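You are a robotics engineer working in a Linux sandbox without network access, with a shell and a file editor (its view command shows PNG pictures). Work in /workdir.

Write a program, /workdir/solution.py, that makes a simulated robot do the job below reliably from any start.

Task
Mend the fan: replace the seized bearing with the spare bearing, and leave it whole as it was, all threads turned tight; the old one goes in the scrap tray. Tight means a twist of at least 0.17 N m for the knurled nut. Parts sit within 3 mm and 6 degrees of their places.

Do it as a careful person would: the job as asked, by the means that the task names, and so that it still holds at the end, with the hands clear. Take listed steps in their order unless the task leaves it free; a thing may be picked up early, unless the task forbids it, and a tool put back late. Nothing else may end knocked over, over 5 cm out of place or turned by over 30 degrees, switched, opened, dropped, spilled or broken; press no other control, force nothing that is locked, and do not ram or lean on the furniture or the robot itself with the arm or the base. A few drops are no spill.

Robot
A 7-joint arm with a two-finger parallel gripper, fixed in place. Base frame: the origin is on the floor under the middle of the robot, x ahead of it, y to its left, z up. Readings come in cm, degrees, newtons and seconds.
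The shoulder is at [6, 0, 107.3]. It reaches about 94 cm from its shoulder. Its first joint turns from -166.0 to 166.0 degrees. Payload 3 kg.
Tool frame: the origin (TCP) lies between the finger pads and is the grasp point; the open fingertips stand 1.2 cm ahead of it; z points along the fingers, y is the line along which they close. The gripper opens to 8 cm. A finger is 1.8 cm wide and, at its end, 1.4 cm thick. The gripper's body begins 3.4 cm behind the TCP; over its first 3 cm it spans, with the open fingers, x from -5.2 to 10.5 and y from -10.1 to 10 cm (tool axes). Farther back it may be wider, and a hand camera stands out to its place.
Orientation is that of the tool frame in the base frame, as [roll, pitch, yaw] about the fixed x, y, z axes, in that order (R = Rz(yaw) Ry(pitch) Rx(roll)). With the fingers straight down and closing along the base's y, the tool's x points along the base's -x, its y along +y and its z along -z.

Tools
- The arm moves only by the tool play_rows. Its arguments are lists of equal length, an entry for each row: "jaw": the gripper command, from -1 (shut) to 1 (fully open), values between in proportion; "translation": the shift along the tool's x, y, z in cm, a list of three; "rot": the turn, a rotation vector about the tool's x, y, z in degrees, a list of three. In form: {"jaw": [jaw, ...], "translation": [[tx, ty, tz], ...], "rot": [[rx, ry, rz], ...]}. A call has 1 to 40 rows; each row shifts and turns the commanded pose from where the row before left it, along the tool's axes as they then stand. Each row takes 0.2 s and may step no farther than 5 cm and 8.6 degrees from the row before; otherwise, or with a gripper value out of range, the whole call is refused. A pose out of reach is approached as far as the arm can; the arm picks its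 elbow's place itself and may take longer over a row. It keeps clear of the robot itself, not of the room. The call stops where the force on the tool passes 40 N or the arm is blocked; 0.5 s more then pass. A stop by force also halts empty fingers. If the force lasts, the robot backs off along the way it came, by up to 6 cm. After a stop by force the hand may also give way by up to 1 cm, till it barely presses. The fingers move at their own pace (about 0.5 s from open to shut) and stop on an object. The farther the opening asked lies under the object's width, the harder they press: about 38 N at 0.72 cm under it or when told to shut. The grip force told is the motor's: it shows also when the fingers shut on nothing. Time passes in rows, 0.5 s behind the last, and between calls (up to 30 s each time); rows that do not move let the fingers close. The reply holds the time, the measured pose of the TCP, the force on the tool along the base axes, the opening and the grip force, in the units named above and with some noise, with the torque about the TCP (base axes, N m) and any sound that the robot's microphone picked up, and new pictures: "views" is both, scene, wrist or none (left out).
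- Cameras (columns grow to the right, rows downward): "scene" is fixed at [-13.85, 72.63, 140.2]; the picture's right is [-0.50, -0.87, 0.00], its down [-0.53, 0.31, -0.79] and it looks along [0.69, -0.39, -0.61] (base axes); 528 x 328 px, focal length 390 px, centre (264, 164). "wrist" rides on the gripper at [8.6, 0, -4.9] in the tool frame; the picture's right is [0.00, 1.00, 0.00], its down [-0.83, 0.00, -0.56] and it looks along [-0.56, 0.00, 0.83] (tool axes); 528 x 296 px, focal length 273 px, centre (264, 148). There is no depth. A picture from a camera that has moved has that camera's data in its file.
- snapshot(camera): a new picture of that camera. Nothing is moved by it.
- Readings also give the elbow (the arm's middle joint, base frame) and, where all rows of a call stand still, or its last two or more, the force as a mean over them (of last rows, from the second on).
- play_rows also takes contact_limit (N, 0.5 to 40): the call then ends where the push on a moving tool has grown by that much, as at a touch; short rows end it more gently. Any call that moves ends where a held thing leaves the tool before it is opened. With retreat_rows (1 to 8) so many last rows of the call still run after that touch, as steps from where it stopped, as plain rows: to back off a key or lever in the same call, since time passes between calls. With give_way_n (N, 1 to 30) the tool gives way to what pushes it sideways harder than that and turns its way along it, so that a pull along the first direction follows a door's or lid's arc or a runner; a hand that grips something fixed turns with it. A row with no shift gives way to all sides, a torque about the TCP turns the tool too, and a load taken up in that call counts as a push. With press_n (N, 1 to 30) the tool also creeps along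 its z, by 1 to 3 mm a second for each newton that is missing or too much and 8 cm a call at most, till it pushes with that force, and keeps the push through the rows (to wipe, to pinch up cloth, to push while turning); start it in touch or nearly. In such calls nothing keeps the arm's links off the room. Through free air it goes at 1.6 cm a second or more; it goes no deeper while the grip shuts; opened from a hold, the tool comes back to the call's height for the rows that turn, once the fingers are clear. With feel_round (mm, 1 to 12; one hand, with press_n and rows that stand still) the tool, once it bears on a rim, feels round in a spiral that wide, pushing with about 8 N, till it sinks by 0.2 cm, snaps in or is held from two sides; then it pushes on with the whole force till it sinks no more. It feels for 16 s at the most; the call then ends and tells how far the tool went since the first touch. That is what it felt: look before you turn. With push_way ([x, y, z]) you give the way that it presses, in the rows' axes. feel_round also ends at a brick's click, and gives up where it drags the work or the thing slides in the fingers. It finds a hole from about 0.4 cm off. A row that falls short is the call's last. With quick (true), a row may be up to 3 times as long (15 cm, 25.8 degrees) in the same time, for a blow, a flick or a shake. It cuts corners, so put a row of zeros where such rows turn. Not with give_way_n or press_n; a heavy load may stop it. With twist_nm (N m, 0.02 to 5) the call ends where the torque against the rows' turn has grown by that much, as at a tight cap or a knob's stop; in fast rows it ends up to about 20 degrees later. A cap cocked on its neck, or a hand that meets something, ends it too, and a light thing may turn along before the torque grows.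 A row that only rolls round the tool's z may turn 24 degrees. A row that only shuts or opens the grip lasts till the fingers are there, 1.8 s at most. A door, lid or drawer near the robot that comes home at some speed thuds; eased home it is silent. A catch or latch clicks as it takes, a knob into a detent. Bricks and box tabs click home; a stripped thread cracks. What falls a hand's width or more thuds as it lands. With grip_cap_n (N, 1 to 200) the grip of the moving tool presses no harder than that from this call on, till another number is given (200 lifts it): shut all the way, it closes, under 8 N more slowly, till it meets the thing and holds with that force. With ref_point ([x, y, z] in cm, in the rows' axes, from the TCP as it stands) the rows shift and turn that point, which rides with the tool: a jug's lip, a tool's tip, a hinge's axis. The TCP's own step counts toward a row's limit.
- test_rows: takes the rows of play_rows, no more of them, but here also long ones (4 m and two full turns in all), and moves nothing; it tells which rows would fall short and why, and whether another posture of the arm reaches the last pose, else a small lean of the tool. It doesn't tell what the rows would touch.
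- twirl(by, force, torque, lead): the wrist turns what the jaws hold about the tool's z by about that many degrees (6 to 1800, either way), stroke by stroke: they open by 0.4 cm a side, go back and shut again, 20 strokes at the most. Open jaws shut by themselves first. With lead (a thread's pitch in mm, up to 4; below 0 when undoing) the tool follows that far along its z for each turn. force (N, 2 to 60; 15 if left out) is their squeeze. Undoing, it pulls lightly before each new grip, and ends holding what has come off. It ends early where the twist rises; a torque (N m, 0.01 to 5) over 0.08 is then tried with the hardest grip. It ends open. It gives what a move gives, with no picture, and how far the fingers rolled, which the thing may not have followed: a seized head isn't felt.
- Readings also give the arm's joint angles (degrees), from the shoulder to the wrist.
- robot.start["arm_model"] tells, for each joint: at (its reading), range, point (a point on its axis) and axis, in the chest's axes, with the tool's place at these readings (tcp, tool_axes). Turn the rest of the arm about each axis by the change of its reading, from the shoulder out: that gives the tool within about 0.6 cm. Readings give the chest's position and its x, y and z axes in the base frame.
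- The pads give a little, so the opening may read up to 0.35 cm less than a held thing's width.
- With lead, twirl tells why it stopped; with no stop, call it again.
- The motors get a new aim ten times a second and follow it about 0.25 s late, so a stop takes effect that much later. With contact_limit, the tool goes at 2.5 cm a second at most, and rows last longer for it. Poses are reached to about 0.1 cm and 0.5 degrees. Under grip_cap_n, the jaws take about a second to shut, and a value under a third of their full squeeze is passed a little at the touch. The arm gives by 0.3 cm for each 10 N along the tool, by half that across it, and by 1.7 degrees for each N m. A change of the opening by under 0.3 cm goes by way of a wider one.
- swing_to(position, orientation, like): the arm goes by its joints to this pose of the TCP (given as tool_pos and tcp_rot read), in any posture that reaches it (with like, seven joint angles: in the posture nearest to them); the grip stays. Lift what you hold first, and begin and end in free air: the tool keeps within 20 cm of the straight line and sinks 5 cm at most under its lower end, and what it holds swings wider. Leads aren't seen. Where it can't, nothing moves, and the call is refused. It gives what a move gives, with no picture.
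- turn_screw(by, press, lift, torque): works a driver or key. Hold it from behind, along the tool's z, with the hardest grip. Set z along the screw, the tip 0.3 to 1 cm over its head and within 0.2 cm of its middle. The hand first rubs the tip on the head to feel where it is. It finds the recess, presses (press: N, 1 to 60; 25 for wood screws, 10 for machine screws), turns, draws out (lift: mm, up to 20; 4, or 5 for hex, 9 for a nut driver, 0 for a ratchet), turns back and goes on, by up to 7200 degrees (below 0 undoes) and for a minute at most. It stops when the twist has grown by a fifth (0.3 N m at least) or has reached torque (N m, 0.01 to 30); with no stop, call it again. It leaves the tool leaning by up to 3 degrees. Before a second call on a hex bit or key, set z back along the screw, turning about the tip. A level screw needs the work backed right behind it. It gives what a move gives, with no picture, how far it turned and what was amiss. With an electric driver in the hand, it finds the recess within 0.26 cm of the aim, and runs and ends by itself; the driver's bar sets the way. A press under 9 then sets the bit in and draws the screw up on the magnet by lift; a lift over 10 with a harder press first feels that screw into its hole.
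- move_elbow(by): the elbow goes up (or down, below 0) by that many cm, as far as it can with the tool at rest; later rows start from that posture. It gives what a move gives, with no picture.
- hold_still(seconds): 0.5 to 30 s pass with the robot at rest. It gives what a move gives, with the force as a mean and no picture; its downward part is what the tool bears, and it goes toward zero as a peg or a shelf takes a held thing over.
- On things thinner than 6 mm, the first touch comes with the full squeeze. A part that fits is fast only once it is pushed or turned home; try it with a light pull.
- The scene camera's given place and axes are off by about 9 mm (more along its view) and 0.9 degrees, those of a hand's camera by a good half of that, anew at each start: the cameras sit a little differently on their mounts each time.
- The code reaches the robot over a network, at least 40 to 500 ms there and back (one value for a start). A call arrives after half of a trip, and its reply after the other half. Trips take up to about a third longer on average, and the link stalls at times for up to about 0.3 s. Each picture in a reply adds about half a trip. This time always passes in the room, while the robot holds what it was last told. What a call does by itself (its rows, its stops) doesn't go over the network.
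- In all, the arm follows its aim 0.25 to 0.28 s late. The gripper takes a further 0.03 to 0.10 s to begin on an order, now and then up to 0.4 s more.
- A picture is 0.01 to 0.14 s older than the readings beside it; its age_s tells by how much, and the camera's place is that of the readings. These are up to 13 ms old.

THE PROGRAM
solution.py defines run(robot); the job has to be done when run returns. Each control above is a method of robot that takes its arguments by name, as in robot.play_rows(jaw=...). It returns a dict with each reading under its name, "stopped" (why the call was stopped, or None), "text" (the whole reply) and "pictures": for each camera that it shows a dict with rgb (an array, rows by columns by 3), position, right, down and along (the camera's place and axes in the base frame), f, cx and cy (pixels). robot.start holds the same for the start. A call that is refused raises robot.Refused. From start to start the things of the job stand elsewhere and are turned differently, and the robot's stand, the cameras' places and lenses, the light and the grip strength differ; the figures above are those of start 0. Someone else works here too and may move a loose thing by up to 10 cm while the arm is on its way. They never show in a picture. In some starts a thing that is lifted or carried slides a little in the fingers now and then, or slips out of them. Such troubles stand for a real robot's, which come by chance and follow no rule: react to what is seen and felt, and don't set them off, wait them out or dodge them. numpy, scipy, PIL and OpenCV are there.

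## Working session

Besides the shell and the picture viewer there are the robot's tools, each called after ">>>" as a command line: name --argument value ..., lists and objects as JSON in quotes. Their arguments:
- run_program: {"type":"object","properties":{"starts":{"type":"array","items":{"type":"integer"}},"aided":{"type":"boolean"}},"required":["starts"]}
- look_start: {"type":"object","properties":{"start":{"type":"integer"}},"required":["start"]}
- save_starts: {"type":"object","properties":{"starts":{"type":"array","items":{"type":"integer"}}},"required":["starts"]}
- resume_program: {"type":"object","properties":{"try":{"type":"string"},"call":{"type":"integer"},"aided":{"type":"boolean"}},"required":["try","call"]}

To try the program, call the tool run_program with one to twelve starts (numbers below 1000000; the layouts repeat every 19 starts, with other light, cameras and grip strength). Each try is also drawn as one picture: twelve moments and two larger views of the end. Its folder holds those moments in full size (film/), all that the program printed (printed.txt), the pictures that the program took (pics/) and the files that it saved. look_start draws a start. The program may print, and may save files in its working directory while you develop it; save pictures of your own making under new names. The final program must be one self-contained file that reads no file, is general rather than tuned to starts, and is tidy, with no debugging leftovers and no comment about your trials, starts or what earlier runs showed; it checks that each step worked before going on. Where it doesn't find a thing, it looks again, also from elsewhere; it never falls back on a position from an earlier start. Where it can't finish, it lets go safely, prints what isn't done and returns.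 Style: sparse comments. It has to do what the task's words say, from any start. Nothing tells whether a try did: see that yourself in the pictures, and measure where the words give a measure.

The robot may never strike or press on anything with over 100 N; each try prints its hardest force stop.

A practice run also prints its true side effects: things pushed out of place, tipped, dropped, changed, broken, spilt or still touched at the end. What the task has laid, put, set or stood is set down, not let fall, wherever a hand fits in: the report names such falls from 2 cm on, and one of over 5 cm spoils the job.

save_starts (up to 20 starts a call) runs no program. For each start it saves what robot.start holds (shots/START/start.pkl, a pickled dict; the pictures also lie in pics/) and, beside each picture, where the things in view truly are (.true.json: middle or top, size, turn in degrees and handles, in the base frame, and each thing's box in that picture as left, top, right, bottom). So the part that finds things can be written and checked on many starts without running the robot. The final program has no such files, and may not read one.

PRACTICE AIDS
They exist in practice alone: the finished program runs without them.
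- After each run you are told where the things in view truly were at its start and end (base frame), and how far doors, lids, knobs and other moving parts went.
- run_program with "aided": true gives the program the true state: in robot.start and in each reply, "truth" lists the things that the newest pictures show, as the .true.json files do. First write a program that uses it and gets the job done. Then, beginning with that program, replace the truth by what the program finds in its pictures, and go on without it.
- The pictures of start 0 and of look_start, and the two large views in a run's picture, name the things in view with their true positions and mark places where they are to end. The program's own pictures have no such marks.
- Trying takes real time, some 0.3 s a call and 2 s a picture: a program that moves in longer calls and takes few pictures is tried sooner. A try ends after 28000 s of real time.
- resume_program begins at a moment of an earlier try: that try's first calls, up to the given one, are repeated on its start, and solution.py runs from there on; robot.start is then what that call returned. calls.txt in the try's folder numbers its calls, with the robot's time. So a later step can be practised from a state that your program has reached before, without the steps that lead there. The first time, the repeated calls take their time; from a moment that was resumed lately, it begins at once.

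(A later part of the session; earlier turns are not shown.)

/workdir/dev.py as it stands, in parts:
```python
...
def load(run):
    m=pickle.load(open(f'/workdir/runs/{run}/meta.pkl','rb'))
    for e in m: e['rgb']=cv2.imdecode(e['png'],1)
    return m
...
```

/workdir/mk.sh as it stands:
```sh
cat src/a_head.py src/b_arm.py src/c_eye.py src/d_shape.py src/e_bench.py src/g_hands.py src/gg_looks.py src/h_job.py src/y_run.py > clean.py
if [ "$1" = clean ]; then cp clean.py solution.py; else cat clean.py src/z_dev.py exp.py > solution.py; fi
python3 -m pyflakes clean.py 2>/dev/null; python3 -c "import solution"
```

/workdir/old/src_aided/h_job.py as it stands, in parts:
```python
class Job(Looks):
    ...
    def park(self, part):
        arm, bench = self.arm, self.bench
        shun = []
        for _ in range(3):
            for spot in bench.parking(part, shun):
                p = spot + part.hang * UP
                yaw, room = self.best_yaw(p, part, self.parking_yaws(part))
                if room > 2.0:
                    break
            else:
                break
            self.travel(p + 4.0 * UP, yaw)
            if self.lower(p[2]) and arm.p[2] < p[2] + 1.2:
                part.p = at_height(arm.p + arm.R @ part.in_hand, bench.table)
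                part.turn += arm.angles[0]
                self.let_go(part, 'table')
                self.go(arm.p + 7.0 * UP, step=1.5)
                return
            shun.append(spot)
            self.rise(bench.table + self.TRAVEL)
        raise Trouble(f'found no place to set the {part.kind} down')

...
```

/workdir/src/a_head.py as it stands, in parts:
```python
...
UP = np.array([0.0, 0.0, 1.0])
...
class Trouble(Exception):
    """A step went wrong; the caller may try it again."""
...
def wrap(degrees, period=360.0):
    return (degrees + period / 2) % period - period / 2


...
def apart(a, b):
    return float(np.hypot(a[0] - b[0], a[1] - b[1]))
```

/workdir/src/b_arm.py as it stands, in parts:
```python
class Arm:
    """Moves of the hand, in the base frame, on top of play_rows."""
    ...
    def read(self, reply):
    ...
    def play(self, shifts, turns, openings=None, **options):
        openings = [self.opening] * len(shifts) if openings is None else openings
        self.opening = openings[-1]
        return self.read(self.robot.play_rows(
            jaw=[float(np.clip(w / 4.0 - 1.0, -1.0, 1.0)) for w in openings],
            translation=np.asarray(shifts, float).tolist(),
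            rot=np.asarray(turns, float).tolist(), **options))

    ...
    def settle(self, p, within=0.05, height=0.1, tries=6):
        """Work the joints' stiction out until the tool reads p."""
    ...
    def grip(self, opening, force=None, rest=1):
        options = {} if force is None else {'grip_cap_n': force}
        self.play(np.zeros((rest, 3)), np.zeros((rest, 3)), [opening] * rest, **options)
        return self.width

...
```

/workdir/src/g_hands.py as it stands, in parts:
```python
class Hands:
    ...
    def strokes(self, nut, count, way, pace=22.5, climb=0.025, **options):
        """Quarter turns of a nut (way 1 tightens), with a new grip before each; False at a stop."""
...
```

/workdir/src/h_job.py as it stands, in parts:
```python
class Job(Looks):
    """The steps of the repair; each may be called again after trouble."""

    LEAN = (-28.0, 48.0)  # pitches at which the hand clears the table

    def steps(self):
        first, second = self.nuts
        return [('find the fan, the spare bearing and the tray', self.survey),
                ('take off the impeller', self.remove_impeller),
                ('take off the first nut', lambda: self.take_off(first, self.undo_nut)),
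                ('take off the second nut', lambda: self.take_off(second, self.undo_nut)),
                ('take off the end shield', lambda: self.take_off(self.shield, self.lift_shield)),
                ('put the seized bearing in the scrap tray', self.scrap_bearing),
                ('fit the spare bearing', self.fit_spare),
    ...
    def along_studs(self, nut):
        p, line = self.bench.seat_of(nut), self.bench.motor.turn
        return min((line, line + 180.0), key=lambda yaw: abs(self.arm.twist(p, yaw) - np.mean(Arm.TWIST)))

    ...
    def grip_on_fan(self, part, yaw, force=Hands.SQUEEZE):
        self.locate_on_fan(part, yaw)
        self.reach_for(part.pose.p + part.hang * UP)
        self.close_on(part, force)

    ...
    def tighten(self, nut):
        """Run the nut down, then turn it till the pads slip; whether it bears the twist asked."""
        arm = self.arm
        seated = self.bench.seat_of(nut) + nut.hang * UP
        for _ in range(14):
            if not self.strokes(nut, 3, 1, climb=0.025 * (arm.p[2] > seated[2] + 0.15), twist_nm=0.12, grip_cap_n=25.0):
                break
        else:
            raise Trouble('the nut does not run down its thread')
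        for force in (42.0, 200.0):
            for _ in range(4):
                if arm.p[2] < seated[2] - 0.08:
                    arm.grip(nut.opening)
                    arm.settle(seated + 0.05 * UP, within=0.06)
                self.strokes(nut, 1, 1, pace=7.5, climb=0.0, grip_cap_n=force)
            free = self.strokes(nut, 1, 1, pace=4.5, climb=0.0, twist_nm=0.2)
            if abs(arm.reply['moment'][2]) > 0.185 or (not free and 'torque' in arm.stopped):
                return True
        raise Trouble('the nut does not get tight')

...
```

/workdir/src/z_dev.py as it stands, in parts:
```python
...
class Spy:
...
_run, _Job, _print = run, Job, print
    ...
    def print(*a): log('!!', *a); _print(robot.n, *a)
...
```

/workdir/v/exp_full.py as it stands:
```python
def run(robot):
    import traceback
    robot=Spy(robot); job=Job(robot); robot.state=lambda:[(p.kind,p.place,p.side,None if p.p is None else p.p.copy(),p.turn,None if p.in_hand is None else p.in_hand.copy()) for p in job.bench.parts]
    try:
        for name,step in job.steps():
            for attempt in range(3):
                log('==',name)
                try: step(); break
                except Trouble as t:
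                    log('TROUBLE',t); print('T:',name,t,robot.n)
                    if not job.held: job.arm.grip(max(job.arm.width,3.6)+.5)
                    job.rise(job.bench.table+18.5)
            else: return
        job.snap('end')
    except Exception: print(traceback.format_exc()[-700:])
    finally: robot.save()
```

View /workdir/runs/027_start58/film.png

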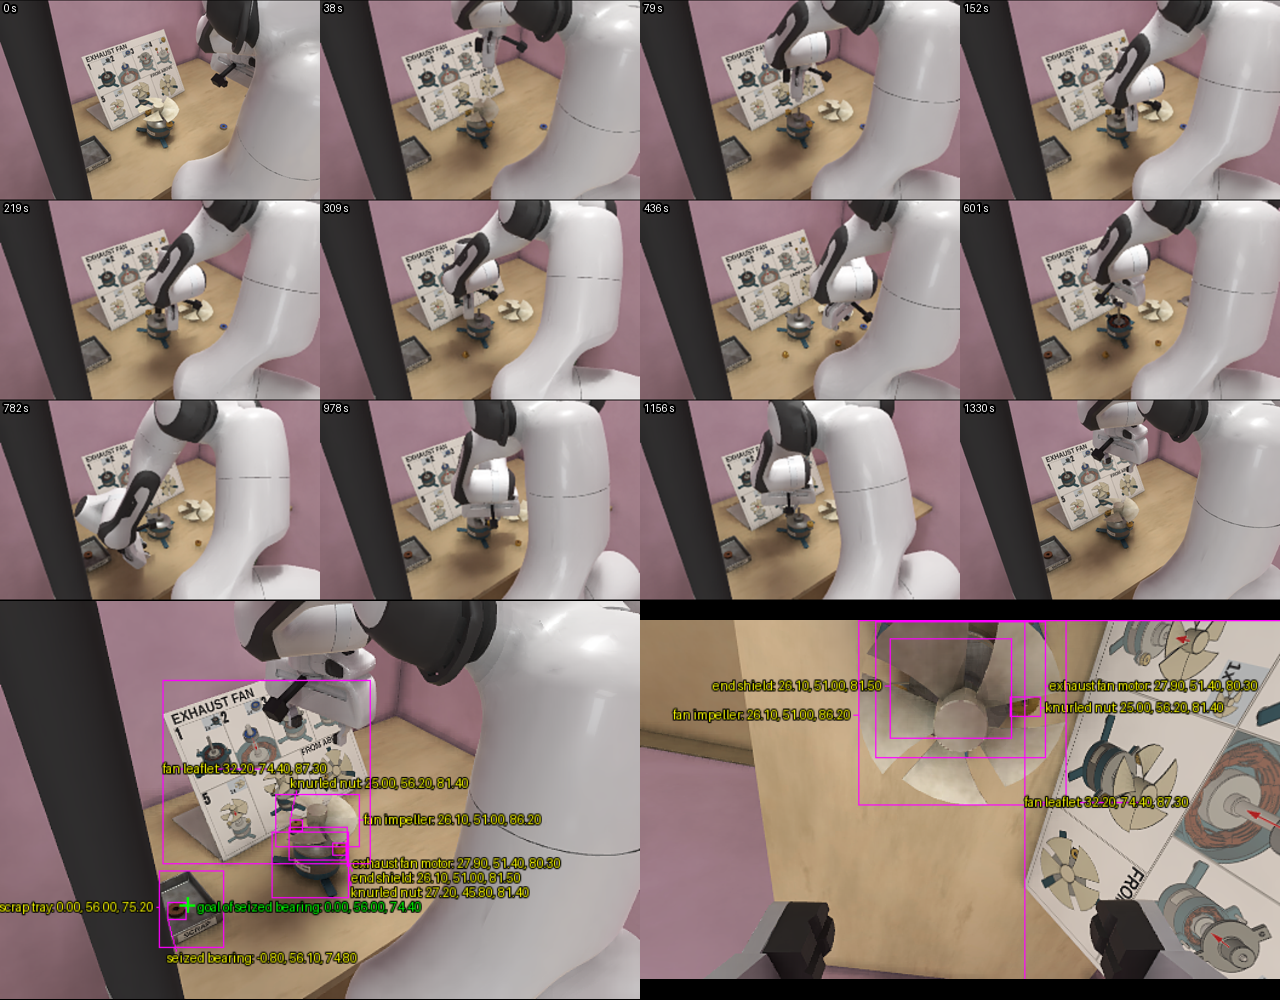

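```bash
cd /workdir && python3 lg.py 027 434 470 r m | cut -c1-200; echo; python3 lg.py 027 505 521 r m | cut -c1-200; ls runs/027_start58
```

```text
434 9 {c4.0} p[27.35 45.87 84.51] r[179.9 0.2 -33.3] f[0.1 -0.3 -0.1] M[0.01 -0.01 -0.01] w2.2 g27.0
435 1  p[27.36 45.74 84.22] r[179.9 0.2 -33.3] f[0.4 -0.2 0.0] M[0.03 -0.01 0.01] w2.2 g27.6
436 1  p[27.38 45.76 84.1] r[179.9 0.2 -33.3] f[-0.2 -0.4 -1.0] M[-0.01 0.02 -0.02] w2.2 g27.5
437 12 {c2.5} p[27.31 45.79 83.56] r[179.9 0.2 -33.3] f[0.8 -0.8 -0.9] M[0.01 -0.02 -0.01] w2.2 g27.1 row 7TOUCH
438 4  p[27.32 45.79 83.56] r[179.9 0.2 -33.3] F[0.12 0.12 -0.2] M[-0.01 0.0 -0.03] w2.2 g27.3
439 1  p[27.32 45.79 83.56] r[179.9 0.2 -33.3] f[-0.2 -0.2 -1.3] M[-0.01 -0.02 0.03] w2.2 g26.9
440 5 {c2.5} p[27.44 45.87 83.54] r[179.9 0.2 -33.3] f[-0.1 -0.6 1.0] M[0.0 0.02 0.01] w2.2 g27.2 row 3TOUCH
441 4  p[27.4 45.89 83.56] r[179.9 0.1 -33.3] F[0.88 -1.37 0.46] M[-0.05 0.0 -0.03] w2.2 g27.0
442 1  p[27.41 45.89 83.61] r[179.9 0.2 -33.3] f[0.9 -0.3 0.8] M[-0.02 -0.06 0.01] w2.2 g27.1
443 6 {c2.5} p[27.36 45.81 83.53] r[179.9 0.2 -33.3] f[0.9 0.0 -0.1] M[-0.02 0.02 -0.03] w2.2 g27.1 row 3TOUCH
444 4  p[27.42 45.87 83.54] r[179.9 0.2 -33.3] F[0.0 -1.09 0.17] M[-0.02 0.04 0.02] w2.2 g27.5
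445 1  p[27.46 45.73 83.55] r[179.9 0.2 -33.3] f[0.6 0.1 -1.2] M[-0.04 -0.01 0.0] w2.2 g27.6
446 5 {c2.5} p[27.38 45.74 83.22] r[179.9 0.2 -33.3] f[-0.1 -0.4 0.8] M[-0.03 0.02 0.01] w2.2 g26.7 row 5TOUCH
> lower<fit_nut
447 5 {c2.0} p[27.4 45.68 82.89] r[179.8 0.1 -33.3] f[0.9 -2.5 -1.4] M[-0.04 -0.02 0.01] w2.2 g26.7 row 4TOUCH
> strokes<fit_nut
448 6  p[27.29 45.64 82.88] r[179.8 0.1 -123.4] f[-3.2 -2.2 0.1] M[0.03 0.0 0.0] w2.2 g27.1
> let_go<fit_nut
449 2  p[27.29 45.64 82.88] r[179.8 0.1 -123.6] F[-0.21 -0.18 -0.03] M[0.01 0.0 -0.01] w3.5 g0.1
> fit_nut
450 1  p[27.35 45.73 82.98] r[179.8 0.1 -123.1] f[0.3 0.3 0.8] M[-0.01 -0.02 0.0] w3.5 g0.1
451 1  p[27.35 45.73 82.98] r[179.8 0.1 -123.1] f[0.3 -1.4 -0.3] M[0.0 -0.01 0.0] w3.5 g0.0
452 1  p[27.34 45.87 82.99] r[179.8 0.1 -123.1] f[0.0 -0.3 -0.2] M[0.0 0.05 -0.02] w3.5 g0.1
453 1  p[27.28 45.78 82.97] r[179.8 0.1 -123.1] f[0.2 0.3 -1.5] M[-0.01 0.02 0.0] w3.5 g0.0
454 1  p[27.32 45.85 82.96] r[179.8 0.1 -123.1] f[0.2 -0.4 -0.4] M[0.0 0.0 0.02] w3.5 g0.0
455 1  p[27.39 45.77 83.1] r[179.8 0.1 -123.1] f[0.7 0.0 -0.1] M[0.02 0.02 0.01] w3.5 g0.1
> strokes<tighten<fit_nut
456 33 {tw0.12 cap25.0} p[27.34 45.73 82.95] r[179.9 -0.2 -123.3] f[-0.6 0.7 0.5] M[-0.02 0.02 -0.03] w2.21 g24.8
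457 33 {tw0.12 cap25.0} p[27.38 45.77 82.94] r[-180.0 0.1 -123.5] f[0.3 -0.3 0.4] M[-0.05 0.02 -0.01] w2.2 g23.2
458 33 {tw0.12 cap25.0} p[27.42 45.75 82.7] r[179.9 0.0 -123.5] f[1.2 -2.2 1.9] M[-0.04 0.0 0.04] w2.22 g23.9
459 33 {tw0.12 cap25.0} p[27.4 45.75 82.56] r[179.9 0.2 -123.4] f[0.9 -2.3 4.1] M[-0.04 0.01 -0.03] w2.24 g21.8
460 33 {tw0.12 cap25.0} p[27.39 45.75 82.45] r[179.9 0.1 -122.9] f[1.7 -1.5 0.8] M[-0.01 -0.02 -0.01] w2.22 g23.5
461 33 {tw0.12 cap25.0} p[27.38 45.71 82.5] r[179.9 -0.1 -123.6] f[2.8 -1.1 1.0] M[0.0 0.02 0.0] w2.17 g24.0
462 33 {tw0.12 cap25.0} p[27.36 45.66 82.45] r[-180.0 0.1 -123.6] f[-0.8 -4.5 4.8] M[0.02 0.03 -0.01] w2.16 g23.3
463 33 {tw0.12 cap25.0} p[27.42 45.74 82.44] r[179.9 -0.1 -123.2] f[0.8 -3.7 2.5] M[-0.02 0.03 -0.02] w2.23 g24.8
464 33 {tw0.12 cap25.0} p[27.36 45.72 82.5] r[-180.0 -0.1 -47.4] f[1.4 -0.4 0.1] M[-0.04 0.06 0.0] w2.22 g21.4 row 9the torque grew by the amount asked
465 19 {cap42.0} p[27.37 45.6 82.53] r[-180.0 0.1 -123.1] f[-0.2 2.5 -0.3] M[-0.01 -0.07 0.09] w2.19 g40.8
466 19 {cap42.0} p[27.36 45.6 82.48] r[-180.0 0.2 -123.4] f[2.1 -1.3 1.8] M[-0.03 -0.03 0.12] w2.19 g39.1
467 19 {cap42.0} p[27.42 45.74 82.5] r[180.0 0.4 -123.3] f[2.2 -0.9 4.8] M[0.06 0.07 0.14] w2.19 g39.3
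468 19 {cap42.0} p[27.41 45.76 82.6] r[-180.0 -0.1 -123.4] f[3.1 -2.9 1.8] M[0.01 0.09 0.12] w2.19 g38.1
469 27 {tw0.2} p[27.35 45.62 82.47] r[180.0 0.0 -49.8] f[-1.8 -2.0 3.0] M[-0.05 0.06 -0.15] w2.14 g36.7 row 12the torque grew by the amount asked
* tighten True [-0.05, 0.06, -0.15] stopped in row 12: the torque grew by the amount asked; the commanded pose is now the measured one 179s
> let_go<confirm_seated<fit_nut
470 2  p[27.35 45.62 82.47] r[-180.0 0.0 -49.5] F[0.02 0.19 -0.14] M[-0.02 -0.01 -0.01] w3.46 g0.1
> rise<confirm_seated<fit_nut

505 1  p[25.14 56.04 82.97] r[179.9 0.0 -123.2] f[0.1 -1.0 0.0] M[0.02 -0.01 -0.03] w3.52 g0.0
506 1  p[25.15 56.05 82.98] r[179.9 0.1 -123.2] f[0.2 0.2 0.6] M[0.0 -0.03 0.0] w3.52 g0.0
> strokes<tighten<fit_nut
507 33 {tw0.12 cap25.0} p[25.2 56.06 82.92] r[179.8 -0.2 -123.9] f[-0.6 -5.3 1.2] M[-0.04 0.03 -0.03] w2.19 g25.2
508 33 {tw0.12 cap25.0} p[25.24 56.11 82.87] r[179.7 0.3 -123.6] f[1.5 2.9 1.6] M[-0.02 0.0 -0.03] w2.21 g24.0
509 33 {tw0.12 cap25.0} p[25.2 56.07 82.8] r[179.9 0.1 -123.3] f[-2.0 -3.1 2.8] M[0.02 0.0 -0.03] w2.19 g24.3
510 33 {tw0.12 cap25.0} p[25.15 56.03 82.61] r[179.7 0.0 -123.2] f[-0.6 -0.3 2.0] M[0.02 0.0 -0.02] w2.2 g23.9
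511 33 {tw0.12 cap25.0} p[25.07 56.03 82.51] r[179.8 0.0 -123.8] f[-2.1 -1.5 0.7] M[0.03 0.01 0.0] w2.2 g23.9
512 33 {tw0.12 cap25.0} p[25.17 56.17 82.49] r[179.6 0.0 -123.1] f[-0.9 -0.9 1.1] M[0.03 -0.02 -0.02] w2.25 g24.3
513 33 {tw0.12 cap25.0} p[25.07 56.08 82.45] r[179.8 -0.1 -123.6] f[-3.5 2.8 0.3] M[-0.02 0.0 -0.03] w2.16 g23.0
514 33 {tw0.12 cap25.0} p[24.95 55.98 82.49] r[179.8 -0.2 -123.3] f[-4.3 -0.8 -0.1] M[0.04 0.0 0.0] w2.2 g24.8
515 33 {tw0.12 cap25.0} p[25.18 56.03 82.36] r[179.8 0.2 -37.3] f[1.1 -1.8 0.2] M[-0.02 0.04 0.07] w2.2 g23.4 row 20the torque grew by the amount asked
516 19 {cap42.0} p[25.04 56.16 82.43] r[179.8 -0.4 -123.4] f[-0.6 -0.9 0.1] M[-0.1 -0.06 0.1] w2.15 g38.4
517 19 {cap42.0} p[25.0 56.13 82.35] r[179.6 0.0 -123.4] f[-2.5 2.1 0.4] M[-0.02 -0.01 0.2] w2.16 g41.2
518 19 {cap42.0} p[24.98 56.1 82.35] r[179.6 -0.4 -123.4] f[-4.2 -1.7 0.5] M[-0.02 0.01 0.25] w2.19 g39.3
519 19 {cap42.0} p[25.0 56.14 82.35] r[179.5 0.0 -123.4] f[-4.9 1.1 0.6] M[0.06 0.01 0.11] w2.19 g39.2
520 27 {tw0.2} p[25.07 56.1 82.39] r[180.0 0.0 -36.8] f[0.4 0.6 0.0] M[-0.01 -0.01 -0.1] w2.18 g38.3 row 10the torque grew by the amount asked
* tighten True [-0.01, -0.01, -0.1] stopped in row 10: the torque grew by the amount asked; the commanded pose is now the measured one 205s
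> let_go<confirm_seated<fit_nut
521 2  p[25.07 56.1 82.39] r[-180.0 0.0 -36.3] F[0.3 -0.03 0.05] M[0.03 0.0 0.02] w3.55 g0.1
> rise<confirm_seated<fit_nut
calls.txt
film
film.png
log.txt
meta.pkl
pics
printed.txt
solution.py
```

```bash
cd /workdir && cat dev.py | head -60; python3 - <<'E'
import pickle,glob
for d in sorted(glob.glob('runs/023_*'))+['runs/022_start1']:
    m=pickle.load(open(d+'/meta.pkl','rb'))
    def nuts(e): 
        t=e['reply'].get('truth') or []
        return [(x.get('name'),x.get('turn')) for x in t if 'nut' in x.get('name','') or 'motor' in x.get('name','')]
    a=next((nuts(e) for e in m if len(nuts(e))>=3),None); b=next((nuts(e) for e in m[::-1] if len(nuts(e))>=3),None)
    print(d,[x[1] for x in a],[x[1] for x in b])
E
```

```text
import pickle, numpy as np, cv2
np.set_printoptions(precision=2, suppress=True, linewidth=170)
def load(run):
    m=pickle.load(open(f'/workdir/runs/{run}/meta.pkl','rb'))
    for e in m: e['rgb']=cv2.imdecode(e['png'],1)
    return m
def sheet(imgs,out,cols=3,scale=1.0,labels=None):
    ims=[]
    for i,im in enumerate(imgs):
        im=np.ascontiguousarray(im)
        if im.ndim==2: im=cv2.cvtColor(im,cv2.COLOR_GRAY2RGB)
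        if scale!=1: im=cv2.resize(im,None,fx=scale,fy=scale,interpolation=cv2.INTER_AREA if scale<1 else cv2.INTER_CUBIC)
        else: im=im.copy()
        cv2.putText(im,str(labels[i] if labels else i),(4,14),0,0.45,(255,255,0),1)
        ims.append(im)
    h=max(i.shape[0] for i in ims); w=max(i.shape[1] for i in ims)
    rows=(len(ims)+cols-1)//cols
    S=np.zeros((rows*h,cols*w,3),np.uint8)
    for i,im in enumerate(ims): S[i//cols*h:i//cols*h+im.shape[0],i%cols*w:i%cols*w+im.shape[1]]=im
    cv2.imwrite(out,S[:,:,::-1])
SURV=[f'019_start{s}' for s in range(10)]+[f'020_start{s}' for s in range(10,19)]
import glob
def src(*names):
    return '\n'.join(open(f).read() for f in sorted(glob.glob('/workdir/src/[a-y]_*.py')) if not names or f.split('/')[-1][0] in names)
def mkview(G,e,mount):
    v=G['View'](dict(e['reply'],pictures={'wrist':dict(e['cam'],rgb=e['rgb'])}),mount); v.e=e; return v
def truth(m,name,i=None):
    out=None
    for e in (m if i is None else m[:i+1]):
        for t in e['reply'].get('truth',[]):
            if t['name']==name and 'centre' in t: out=t
    return out
FULL=['022_start1']+[f'023_start{s}' for s in (38,40,41,43,46,49,51,52,54,56)]
def views(G,run):
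    m=load(run); mt=G['Mount'](); mt.x=pickle.load(open(f'/workdir/runs/{run}/mount.pkl','rb'))
    return [mkview(G,e,mt) for e in m]
def tr(v,name,near=None):
    ts=[t for t in v.e['reply'].get('truth',[]) if t['name']==name and 'centre' in t]
    if near is not None: ts.sort(key=lambda t:np.hypot(t['centre'][0]-near[0],t['centre'][1]-near[1]))
    return ts[0] if ts else None
def overlay(shape,pose,v,S=3,size=(520,420),gamma=0.7,centre=None):
    eye=(v.c-pose.p)@pose.R
    P,_=shape.edges(eye,2.5*np.linalg.norm(eye)/v.f); uv=v.project(P@pose.R.T+pose.p)
    c=(uv.min(0)+uv.max(0))/2 if centre is None else np.array(centre)
    M=np.array([[S,0,size[0]/2-S*c[0]],[0,S,size[1]/2-S*c[1]]])
    im=cv2.warpAffine(((v.rgb/255.)**gamma*255).astype(np.uint8),M,size,flags=cv2.INTER_CUBIC)
    for q in uv@M[:,:2].T+M[:,2]: cv2.circle(im,(int(q[0]*8),int(q[1]*8)),8,(0,255,0),-1,cv2.LINE_AA,3)
    return im
runs/023_start38 [None, None, None] [None, None, None]
runs/023_start40 [None, None, None] [None, None, None]
runs/023_start41 [None, None, None] [None, None, None]
runs/023_start43 [None, None, None] [None, None, None]
runs/023_start46 [None, None, None] [None, None, None]
runs/023_start49 [None, None, None] [None, None, None]
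runs/023_start51 [None, None, None] [None, None, None]
runs/023_start52 [None, None, None] [None, None, None]
runs/023_start54 [None, None, None] [None, None, None]
runs/023_start56 [None, None, None] [None, None, None]
runs/022_start1 [None, None, None] [None, None, None]
```

```bash
cd /workdir && grep -n "tighten" -A22 old/src_aided/h_job.py | sed -n 1,70p
```

```text
(no output)
```

```bash
cd /workdir && python3 - <<'E'
import pickle,glob
m=pickle.load(open('runs/023_start38/meta.pkl','rb'))
print([t for t in m[20]['reply']['truth'] if 'nut' in t['name']][:1])
for d in sorted(glob.glob('runs/023_*'))+['runs/022_start1']:
    m=pickle.load(open(d+'/meta.pkl','rb'))
    def nuts(e): 
        t=e['reply'].get('truth') or []
        return [(x.get('name'),[v for k,v in x.items() if 'yaw' in k or 'turn' in k]) for x in t if 'nut' in x.get('name','') or 'motor' in x.get('name','')]
    a=next((nuts(e) for e in m if len(nuts(e))>=3),None); b=next((nuts(e) for e in m[::-1] if len(nuts(e))>=3),None)
    print(d,[x[1] for x in a],[x[1] for x in b])
E
ls old/src_aided; grep -n "def tighten" -A28 old/src_aided/*.py | cut -d- -f3- | head -50
```

```text
[{'name': 'knurled nut', 'centre': [39.3, 30.5, 74.8], 'size': [2.3, 2.3, 1.7], 'yaw': 0.0, 'tilt': 0, 'foot_top_z': [74.0, 75.7]}]
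runs/023_start38 [[10.0], [10.0], [10.0]] [[9.0], [-102.0], [33.0]]
runs/023_start40 [[10.0], [10.0], [10.0]] [[10.0], [-162.0], [34.0]]
runs/023_start41 [[-115.0], [-115.0], [-115.0]] [[-115.0], [-115.0], [-44.0]]
runs/023_start43 [[19.0], [19.0], [19.0]] [[19.0], [6.0], [-57.0]]
runs/023_start46 [[-9.0], [-9.0], [-9.0]] [[-9.0], [-115.0], [39.0]]
runs/023_start49 [[-94.0], [-94.0], [-94.0]] [[-94.0], [-130.0], [-148.0]]
runs/023_start51 [[-6.0], [-6.0], [-6.0]] [[-5.0], [-69.0], [30.0]]
runs/023_start52 [[-30.0], [-30.0], [-30.0]] [[-30.0], [-74.0], [-91.0]]
runs/023_start54 [[-10.0], [-10.0], [-10.0]] [[-10.0], [-117.0], [-165.0]]
runs/023_start56 [[-122.0], [-122.0], [-122.0]] [[-121.0], [105.0], [-109.0]]
runs/022_start1 [[-79.0], [-79.0], [-79.0]] [[-79.0], [-81.0], [26.0]]
a_head.py
b_arm.py
c_eye.py
d_shape.py
e_bench.py
f_looks_dev.txt
g_hands.py
h_job.py
z_dev.py
```

```bash
cd /workdir && grep -n -i "twist_nm" -B8 -A14 old/src_aided/h_job.py old/src_aided/g_hands.py v/exp_full.py | cut -c1-170 | cut -d: -f2- | sed 's/^old\/src_aided\/[a-z_]*.py-//' | head -70; for r in 023_start38 023_start43; do grep -n "twist_nm" -A3 runs/$r/log.txt | tail -9 | cut -c1-230; done
```

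```text
242-        rim = self.bring(nut, self.along_studs(nut) + 45.0, 8.4)
243-        self.thread_on(bench.seat_of(nut), nut, rim, rim - 0.7)
244-        self.lower(rim - 1.0, beyond=0.3, limit=2.0)
2].tolist(), 0.0])
246-        self.let_go(nut, 'loose')
247-        seated = bench.seat_of(nut) + nut.hang * UP
248-        arm.settle(seated + 0.55 * UP, within=0.04)

250:            if not self.strokes(3, 1, nut, climb=0.025 * (arm.p[2] > seated[2]), twist_nm=0.12, grip_cap_n=25.0):
251-                break

253-            self.strokes(1, 1, nut, pace=7.5, climb=0.0, grip_cap_n=42.0)
254:        tight = not self.strokes(1, 1, nut, pace=4.5, climb=0.0, twist_nm=0.2)
255-        log('TIGHT', tight, arm.reply['moment'])
256-        self.let_go(nut, 'fan')
257-        self.rise(bench.table + self.TRAVEL, step=1.0)
258-        self.see_motor(self.across_studs(nut))
259-

261-        arm, bench, part = self.arm, self.bench, self.impeller
 azimuth(bench.motor) + 180.0 + part.turn - part.home_turn + np.arange(-60.0, 121.0, 10.0))
263-        rim = self.bring(part, part.home_turn - part.turn, Bench.SHAFT_TOP)
264-        self.thread_on(bench.motor, part, rim, rim - 1.0)
265-        self.lower(rim - 2.0)
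266-        self.press(13.0)
267-        self.let_go(part, 'fan')
268-        self.rise(bench.table + self.TRAVEL, step=1.0)
392:377 33 {'twist_nm': 0.12, 'grip_cap_n': 25.0} t: 928.0 | p: [50.26, 29.15, 82.29] | r: [-179.7, -0.1, 172.2] | f: [-2.4, 1.1, 0.5] | M: [0.05, -0.04, 0.08] | w: 2.18 | g: 22.0 | stopped in row 22: the torque grew by the amount
393-378 19 {'grip_cap_n': 42.0} t: 933.0 | p: [50.35, 28.97, 82.34] | r: [-179.6, 0.0, 143.9] | f: [-1.0, -4.3, 0.2] | M: [0.12, -0.13, 0.19] | w: 2.16 | g: 37.8 
394-379 19 {'grip_cap_n': 42.0} t: 938.2 | p: [50.36, 28.95, 82.3] | r: [-179.5, 0.0, 144.0] | f: [0.8, -6.0, -0.3] | M: [0.0, -0.02, 0.22] | w: 2.16 | g: 37.6 
395-380 19 {'grip_cap_n': 42.0} t: 943.8 | p: [50.35, 28.94, 82.32] | r: [-179.6, 0.0, 143.8] | f: [-0.9, -4.1, 1.4] | M: [0.08, 0.0, 0.23] | w: 2.16 | g: 38.2 
--
397:382 27 {'twist_nm': 0.2} t: 952.9 | p: [50.28, 29.2, 82.23] | r: [-180.0, -0.2, -126.5] | f: [-0.7, 0.0, -0.2] | M: [0.01, -0.01, -0.11] | w: 2.19 | g: 38.0 | stopped in row 8: the torque grew by the amount asked; the commande
398-TIGHT True [0.01, -0.01, -0.11]
399-383 2  t: 954.0 | p: [50.28, 29.2, 82.22] | r: [180.0, -0.2, -125.9] | F: [-0.08, 0.21, 0.04] | M: [-0.03, 0.05, 0.02] | w: 3.48 | g: 0.0 
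400-384 11  t: 956.8 | p: [50.29, 29.19, 92.51] | r: [180.0, -0.2, -125.9] | f: [0.8, 1.4, 0.6] | M: [-0.01, 0.02, -0.01] | w: 3.48 | g: 0.1 
404:386 33 {'twist_nm': 0.12, 'grip_cap_n': 25.0} t: 983.5 | p: [25.93, 35.34, 82.21] | r: [-179.9, -0.1, -138.4] | f: [0.2, -1.1, 0.1] | M: [0.05, 0.01, 0.13] | w: 2.23 | g: 22.6 | stopped in row 10: the torque grew by the amount
405-387 19 {'grip_cap_n': 42.0} t: 988.8 | p: [25.77, 35.2, 82.18] | r: [-180.0, 0.1, 154.2] | f: [-2.0, -4.1, 1.4] | M: [0.09, -0.02, 0.14] | w: 2.21 | g: 38.3 
406-388 19 {'grip_cap_n': 42.0} t: 994.5 | p: [25.83, 35.28, 82.16] | r: [-179.6, -0.1, 153.7] | f: [-1.0, -7.1, 1.2] | M: [0.0, 0.08, 0.1] | w: 2.21 | g: 37.7 
407-389 19 {'grip_cap_n': 42.0} t: 1000.4 | p: [25.85, 35.25, 82.21] | r: [-179.9, -0.1, 154.2] | f: [-2.0, -2.7, 0.9] | M: [0.01, -0.02, 0.19] | w: 2.21 | g: 37.7 
--
409:391 27 {'twist_nm': 0.2} t: 1008.8 | p: [25.81, 35.27, 82.12] | r: [-179.9, -0.3, 154.1] | f: [-1.6, -3.9, 1.6] | M: [0.02, -0.03, 0.2] | w: 2.2 | g: 37.4 | stops so far: 1, the hardest at 40 N 
410-TIGHT False [0.02, -0.03, 0.2]
411-392 2  t: 1010.0 | p: [25.86, 35.34, 82.14] | r: [-179.8, -0.3, 154.0] | F: [-0.09, -0.57, 0.38] | M: [0.0, 0.02, 0.02] | w: 3.49 | g: 0.0 | stops so far: 1, the hardest at 40 N 
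412-393 11  t: 1012.9 | p: [25.86, 35.34, 92.33] | r: [-179.9, -0.3, 154.0] | f: [0.7, -0.4, 0.2] | M: [0.01, 0.02, 0.02] | w: 3.49 | g: 0.1 | stops so far: 1, the hardest at 40 N 
```

```bash
cd /workdir && for r in runs/023_* runs/027*; do echo -n "$r "; grep "grip_cap_n': 42" $r/log.txt | grep -o "g: [0-9.]*" | cut -c4- | sort -n | awk '{a[NR]=$1} END{printf "%s ", a[int(NR/2)+1]}'; grep "19 {'grip_cap_n': 42" $r/log.txt | grep -o "M: [^|]*" | awk -F, '{printf "%s",$3}' | tr -d ']' | tr -s ' '; echo; done
cat > exp.py <<'E'
def run(robot):
    arm = Arm(robot); arm.opening = 0.0
    def yaw():
        r = robot.snapshot(camera='wrist')
        t = [t for t in r['truth'] if 'nut' in t['name'] and 'centre' in t]
        t.sort(key=lambda t: apart(t['centre'], arm.p))
        return t[0]['yaw'] if t else None
    def roll(deg, n, opening, **k):
        arm.play(np.zeros((n, 3)), np.outer([deg / n] * n, UP), [opening] * n, **k)
    def regrip(deg, cap):
        arm.grip(3.5); roll(-deg, 4, 3.5); arm.grip(0.0, cap, rest=3)
    def steps(n, deg):
        out = []
        for i in range(n):
            roll(deg, 1, 0.0); out.append(f"{yaw():.0f}:{arm.reply['moment'][2]:.2f}")
        _print(' '.join(out))
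    _print(yaw(), arm.angles)
    regrip(90, 42.0); _print('grip', yaw(), arm.reply['moment'][2]); steps(22, 4.0)
    for k in range(4):
        regrip(88, 42.0); a = yaw(); roll(88, 12, 0.0); _print('stroke', a, yaw(), arm.reply['moment'][2], arm.reply['grasp_force'])
    regrip(88, 200.0); a = yaw(); roll(88, 12, 0.0); _print('stroke200', a, yaw(), arm.reply['moment'][2], arm.reply['grasp_force'])
    regrip(88, 200.0); a = yaw(); roll(88, 4, 0.0); _print('fast', a, yaw(), arm.reply['moment'][2], arm.reply['grasp_force'])
    regrip(88, 200.0); a = yaw(); roll(88, 40, 0.0); _print('slow', a, yaw(), arm.reply['moment'][2], arm.reply['grasp_force'])
    arm.grip(3.5); arm.grip(0.0, 200.0, rest=3); _print('undo', yaw()); steps(22, -4.0)
E
sh mk.sh
```

```text
runs/023_start38 37.9  0.16 0.12 0.2 0.24 0.19 0.22 0.23 0.16 
runs/023_start40 42.6 
runs/023_start41 38.8 
runs/023_start43 37.7  0.1 0.13 0.13 0.23 0.14 0.1 0.19 0.01 
runs/023_start46 39.1  0.11 0.15 0.23 0.16 0.25 0.18 0.22 0.17 
runs/023_start49 38.8  0.15 0.24 0.27 0.22 0.12 0.14 0.09 0.13 
runs/023_start51 38.9  0.15 0.24 0.17 0.23 0.16 0.12 0.11 0.17 
runs/023_start52 46.4 
runs/023_start54 40.1 
runs/023_start56 44.9  0.19 0.19 0.1 0.11 0.19 0.15 0.19 0.2 
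runs/027_start58 39.3  0.09 0.12 0.14 0.12 0.1 0.2 0.25 0.11 
```

>>> resume_program --try "runs/027_start58" --call 463 --aided true

```text
start 58: the program ran to its end; ended at 1131 s after 138 calls; force stops 4, the hardest at 40 N; side effects: none; picture: runs/028_start58/film.png
truly, at the start (base frame, cm): exhaust fan motor middle [28.0, 51.4, 80.3], turned -79.0 degrees; end shield middle [26.2, 51.1, 81.5], turned -79.0 degrees; spare bearing middle [48.8, 38.1, 74.4], turned 22.0 degrees; knurled nut middle [25.2, 56.3, 81.4], turned -79.0 degrees; knurled nut middle [27.2, 45.9, 81.4], turned -79.0 degrees; fan impeller middle [26.2, 51.1, 86.2], turned -79.0 degrees; tray top [0.0, 56.0, 74.4], turned 0.0 degrees
truly, at the end (base frame, cm): exhaust fan motor middle [28.1, 51.6, 80.3], turned -79.0 degrees; end shield middle [65.2, 48.4, 75.3], turned -41.0 degrees; spare bearing middle [19.6, 48.7, 74.4], turned -103.0 degrees; knurled nut middle [34.0, 37.3, 74.8], turned -109.0 degrees; knurled nut middle [18.7, 42.7, 74.8], turned 165.0 degrees; fan impeller middle [47.2, 52.5, 75.6], turned -86.0 degrees; seized bearing middle [-1.2, 56.2, 74.8], turned -90.0 degrees; tray top [0.0, 56.0, 74.4], turned 0.0 degrees; fan leaflet middle [32.2, 74.4, 87.3], turned 6.0 degrees; scrap tray middle [0.0, 56.0, 75.2], turned 0.0 degrees
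165.0 [389.8  -0.4   0.5]
grip 165.0 0.0
165:0.00 165:-0.01 165:0.00 165:-0.02 165:0.02 165:-0.04 165:-0.02 165:-0.04 165:0.00 165:0.00 165:0.01 165:0.03 165:-0.01 165:0.02 165:0.00 165:0.01 165:0.00 165:0.00 165:0.03 165:0.00 165:0.00 165:0.02
stroke 165.0 165.0 -0.01 30.5
stroke 165.0 165.0 0.02 29.5
stroke 165.0 165.0 -0.01 30.7
stroke 165.0 165.0 -0.04 29.8
stroke200 165.0 165.0 -0.01 39.0
fast 165.0 165.0 -0.01 39.3
slow 165.0 165.0 0.01 38.8
undo 165.0
165:0.01 165:-0.02 165:0.01 165:0.00 165:0.00 165:0.01 165:0.00 165:-0.02 165:0.00 165:-0.03 165:0.00 165:-0.03 165:0.07 165:0.02 165:0.02 165:0.00 165:-0.01 165:-0.02 165:0.00 165:-0.03 165:0.00 165:-0.02
```

```bash
cd /workdir && cat > exp.py <<'E'
def SETUP(job):
    def test():
        arm, robot = job.arm, job.robot
        nut = job.nuts[0]
        job.grip_on_fan(nut, job.along_studs(nut) - 45.0, force=42.0)
        def yaw():
            r = robot.snapshot(camera='wrist')
            t = [t for t in r['truth'] if 'nut' in t['name'] and 'centre' in t]
            t.sort(key=lambda t: apart(t['centre'], arm.p))
            m = [t for t in r['truth'] if 'motor' in t['name'] and 'centre' in t]
            return wrap(t[0]['yaw'] - m[0]['yaw']) if t and m else 999
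        def roll(deg, n, opening, **k):
            arm.play(np.zeros((n, 3)), np.outer([deg / n] * n, UP), [opening] * n, **k)
        def regrip(deg, cap):
            arm.grip(3.5); roll(-deg, 4, 3.5); arm.grip(0.0, cap, rest=3)
        def steps(n, deg):
            out = []
            for i in range(n):
                roll(deg, 1, 0.0); out.append(f"{yaw():.0f}:{100*arm.reply['moment'][2]:.0f}")
            _print(' '.join(out))
        _print('undo', yaw()); steps(11, -8.0)
        arm.grip(3.5); arm.grip(0.0, 42.0, rest=3); steps(15, 6.0)
        for k in range(4):
            regrip(90, 42.0); a = yaw(); roll(90, 12, 0.0); _print('stroke', a, yaw(), arm.reply['moment'][2], arm.reply['grasp_force'], end='; ')
        for name, n in (('s200', 12), ('fast', 4), ('slow', 40)):
            regrip(90, 200.0); a = yaw(); roll(90, n, 0.0); _print(name, a, yaw(), arm.reply['moment'][2], arm.reply['grasp_force'], end='; ')
        regrip(90, 200.0); _print(); steps(15, 6.0)
        arm.grip(3.5); arm.grip(0.0, 200.0, rest=3); _print('undo', yaw()); steps(10, -4.0)
    s = job.steps()[:2] + [('test', test)]
    job.steps = lambda: s
E
sh mk.sh
```

```text
(no output)
```

>>> run_program --starts '[58,43,56]' --aided true

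```text
start 58: the program ran to its end; ended at 230 s after 196 calls; force stops 0; side effects: xf nut is still touched; picture: runs/029_start58/film.png
truly, at the start (base frame, cm): exhaust fan motor middle [28.0, 51.4, 80.3], turned -79.0 degrees; end shield middle [26.2, 51.1, 81.5], turned -79.0 degrees; spare bearing middle [48.8, 38.1, 74.4], turned 22.0 degrees; knurled nut middle [25.2, 56.3, 81.4], turned -79.0 degrees; knurled nut middle [27.2, 45.9, 81.4], turned -79.0 degrees; fan impeller middle [26.2, 51.1, 86.2], turned -79.0 degrees; tray top [0.0, 56.0, 74.4], turned 0.0 degrees
truly, at the end (base frame, cm): exhaust fan motor middle [28.0, 51.3, 80.3], turned -80.0 degrees; end shield middle [26.2, 51.0, 81.5], turned -80.0 degrees; knurled nut middle [27.2, 45.8, 81.4], turned -123.0 degrees; fan impeller middle [47.4, 52.4, 75.6], turned -86.0 degrees; tray top [0.0, 56.0, 74.4], turned 0.0 degrees; fan leaflet middle [32.2, 74.4, 87.3], turned 6.0 degrees; scrap tray middle [0.0, 56.0, 75.2], turned 0.0 degrees
undo 0.0
7:1 16:2 24:0 32:4 40:-2 48:0 56:6 64:2 72:0 79:1 88:2
82:-7 76:-4 70:0 64:2 58:0 52:0 46:-4 40:5 34:3 28:0 22:4 16:6 10:4 4:5 -2:8
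stroke -1.0 -28.0 0.14 36.0; stroke -28.0 -30.0 0.2 39.3; stroke -30.0 -31.0 0.15 38.7; stroke -31.0 -32.0 0.08 38.9; s200 -32.0 -36.0 0.16 50.3; fast -35.0 -40.0 0.13 50.8; slow -41.0 -43.0 0.08 50.2; 
-42:11 -43:22 -43:33 -43:12 -43:21 -44:42 -44:21 -44:10 -44:4 -44:11 -44:21 -44:18 -44:36 -45:34 -45:21
undo -45.0
-45:-14 -45:-7 -45:-6 -44:-13 -44:-26 -44:-14 -43:-12 -43:-13 -43:-19 -43:-26
196 The fan is mended and the seized bearing lies in the scrap tray.

start 43: the program ran to its end; ended at 227 s after 201 calls; force stops 0; side effects: xf nut is still touched; picture: runs/029_start43/film.png
truly, at the start (base frame, cm): exhaust fan motor middle [30.2, 38.7, 80.3], turned 19.0 degrees; end shield middle [30.8, 36.9, 81.5], turned 19.0 degrees; spare bearing middle [16.8, 52.1, 74.4], turned 19.0 degrees; knurled nut middle [25.8, 35.2, 81.4], turned 19.0 degrees; fan impeller middle [30.8, 36.9, 86.2], turned 19.0 degrees; tray top [0.0, 51.0, 74.4], turned 0.0 degrees
truly, at the end (base frame, cm): exhaust fan motor middle [30.3, 38.7, 80.3], turned 18.0 degrees; end shield middle [30.9, 36.9, 81.5], turned 18.0 degrees; spare bearing middle [16.8, 52.1, 74.4], turned 19.0 degrees; knurled nut middle [25.9, 35.3, 81.4], turned 18.0 degrees; knurled nut middle [35.9, 38.6, 81.4], turned -24.0 degrees; fan impeller middle [48.8, 45.9, 75.6], turned 29.0 degrees; tray top [0.0, 51.0, 74.4], turned 0.0 degrees; fan leaflet middle [42.2, 69.8, 87.3], turned 7.0 degrees; scrap tray middle [0.0, 51.0, 75.2], turned 0.0 degrees
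undo 0.0
7:1 15:1 24:-1 32:1 39:2 47:2 56:-3 63:3 71:5 79:1 87:-1
81:-5 75:-3 69:-4 63:-3 57:-4 51:1 45:-1 39:-2 33:-3 27:0 21:1 15:1 9:4 3:3 -2:6
stroke -2.0 -29.0 0.23 36.3; stroke -29.0 -31.0 0.1 38.4; stroke -31.0 -32.0 0.19 38.1; stroke -32.0 -33.0 0.03 37.8; s200 -33.0 -36.0 0.04 48.0; fast -36.0 -40.0 -0.04 47.8; slow -40.0 -42.0 0.11 48.3; 
-42:12 -42:23 -43:14 -43:19 -43:25 -44:11 -44:20 -44:5 -44:19 -44:24 -44:20 -44:12 -45:27 -45:30 -45:19
undo -45.0
-45:-15 -45:-5 -45:-13 -44:-16 -44:-24 -44:-17 -43:-8 -43:-12 -43:-27 -42:-32
201 The fan is mended and the seized bearing lies in the scrap tray.

start 56: the program ran to its end; ended at 209 s after 199 calls; force stops 0; side effects: xf nut is still touched; picture: runs/029_start56/film.png
truly, at the start (base frame, cm): exhaust fan motor middle [39.5, -20.1, 80.3], turned -122.0 degrees; end shield middle [37.9, -19.1, 81.5], turned -122.0 degrees; spare bearing middle [36.7, -34.3, 74.4], turned 63.0 degrees; knurled nut middle [40.8, -14.6, 81.4], turned -122.0 degrees; knurled nut middle [35.1, -23.6, 81.4], turned -122.0 degrees; fan impeller middle [37.9, -19.1, 86.2], turned -122.0 degrees; tray top [51.0, 5.0, 74.4], turned -90.0 degrees
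truly, at the end (base frame, cm): exhaust fan motor middle [39.5, -20.2, 80.3], turned -122.0 degrees; end shield middle [38.0, -19.2, 81.5], turned -122.0 degrees; spare bearing middle [36.7, -34.3, 74.4], turned 63.0 degrees; knurled nut middle [35.1, -23.7, 81.4], turned -164.0 degrees; fan impeller middle [39.6, -47.7, 75.6], turned -136.0 degrees; tray top [51.0, 5.0, 74.4], turned -90.0 degrees; fan leaflet middle [68.8, -25.7, 87.3], turned -105.0 degrees; scrap tray middle [51.0, 5.0, 75.2], turned -90.0 degrees
undo 0.0
8:-3 16:-1 24:2 32:0 40:-1 48:2 56:3 64:-2 72:-1 80:-3 88:-3
82:-2 76:2 70:4 64:3 58:0 52:1 46:0 40:-3 34:-1 28:-1 22:1 16:3 10:4 4:4 -2:4
stroke -2.0 -35.0 0.11 45.0; stroke -35.0 -36.0 0.15 45.4; stroke -36.0 -37.0 0.08 45.4; stroke -37.0 -38.0 0.06 45.3; s200 -38.0 -39.0 0.01 45.4; fast -39.0 -40.0 0.05 44.9; slow -40.0 -42.0 0.14 44.9; 
-42:13 -42:18 -43:24 -43:22 -43:27 -43:32 -44:20 -44:12 -44:22 -44:21 -44:18 -44:8 -44:30 -45:27 -45:20
undo -45.0
-45:-13 -44:-11 -44:-17 -44:-15 -44:-24 -43:-29 -43:-13 -43:-19 -43:-18 -42:-33
199 The fan is mended and the seized bearing lies in the scrap tray.
```

```bash
cd /workdir && : > exp.py && python3 - <<'E'
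s=open('src/h_job.py').read()
a=s.index("        for force in (42.0, 200.0):\n            for _ in range(4):")
b=s.index("        raise Trouble('the nut does not get tight')")
s=s[:a]+'''        for _ in range(3):
            for force in (42.0, 42.0, 200.0, 200.0):
                if arm.p[2] < seated[2] - 0.08:
                    arm.grip(nut.opening)
                    arm.settle(seated + 0.05 * UP, within=0.06)
                self.strokes(nut, 1, 1, pace=7.5, climb=0.0, grip_cap_n=force)
            arm.grip(nut.opening)
            free = self.strokes(nut, 1, 1, pace=4.5, climb=0.0, twist_nm=self.TIGHT)
            if arm.reply['moment'][2] > self.TIGHT or (not free and 'torque' in arm.stopped):
                return True
'''+s[b:]
s=s.replace("""    LEAN = (-28.0, 48.0)  # pitches at which the hand clears the table
""","""    LEAN = (-28.0, 48.0)  # pitches at which the hand clears the table
    TIGHT = 0.21  # N m: the twist asked, plus the noise of its reading
""")
open('src/h_job.py','w').write(s)
E
sh mk.sh
```

```text
(no output)
```

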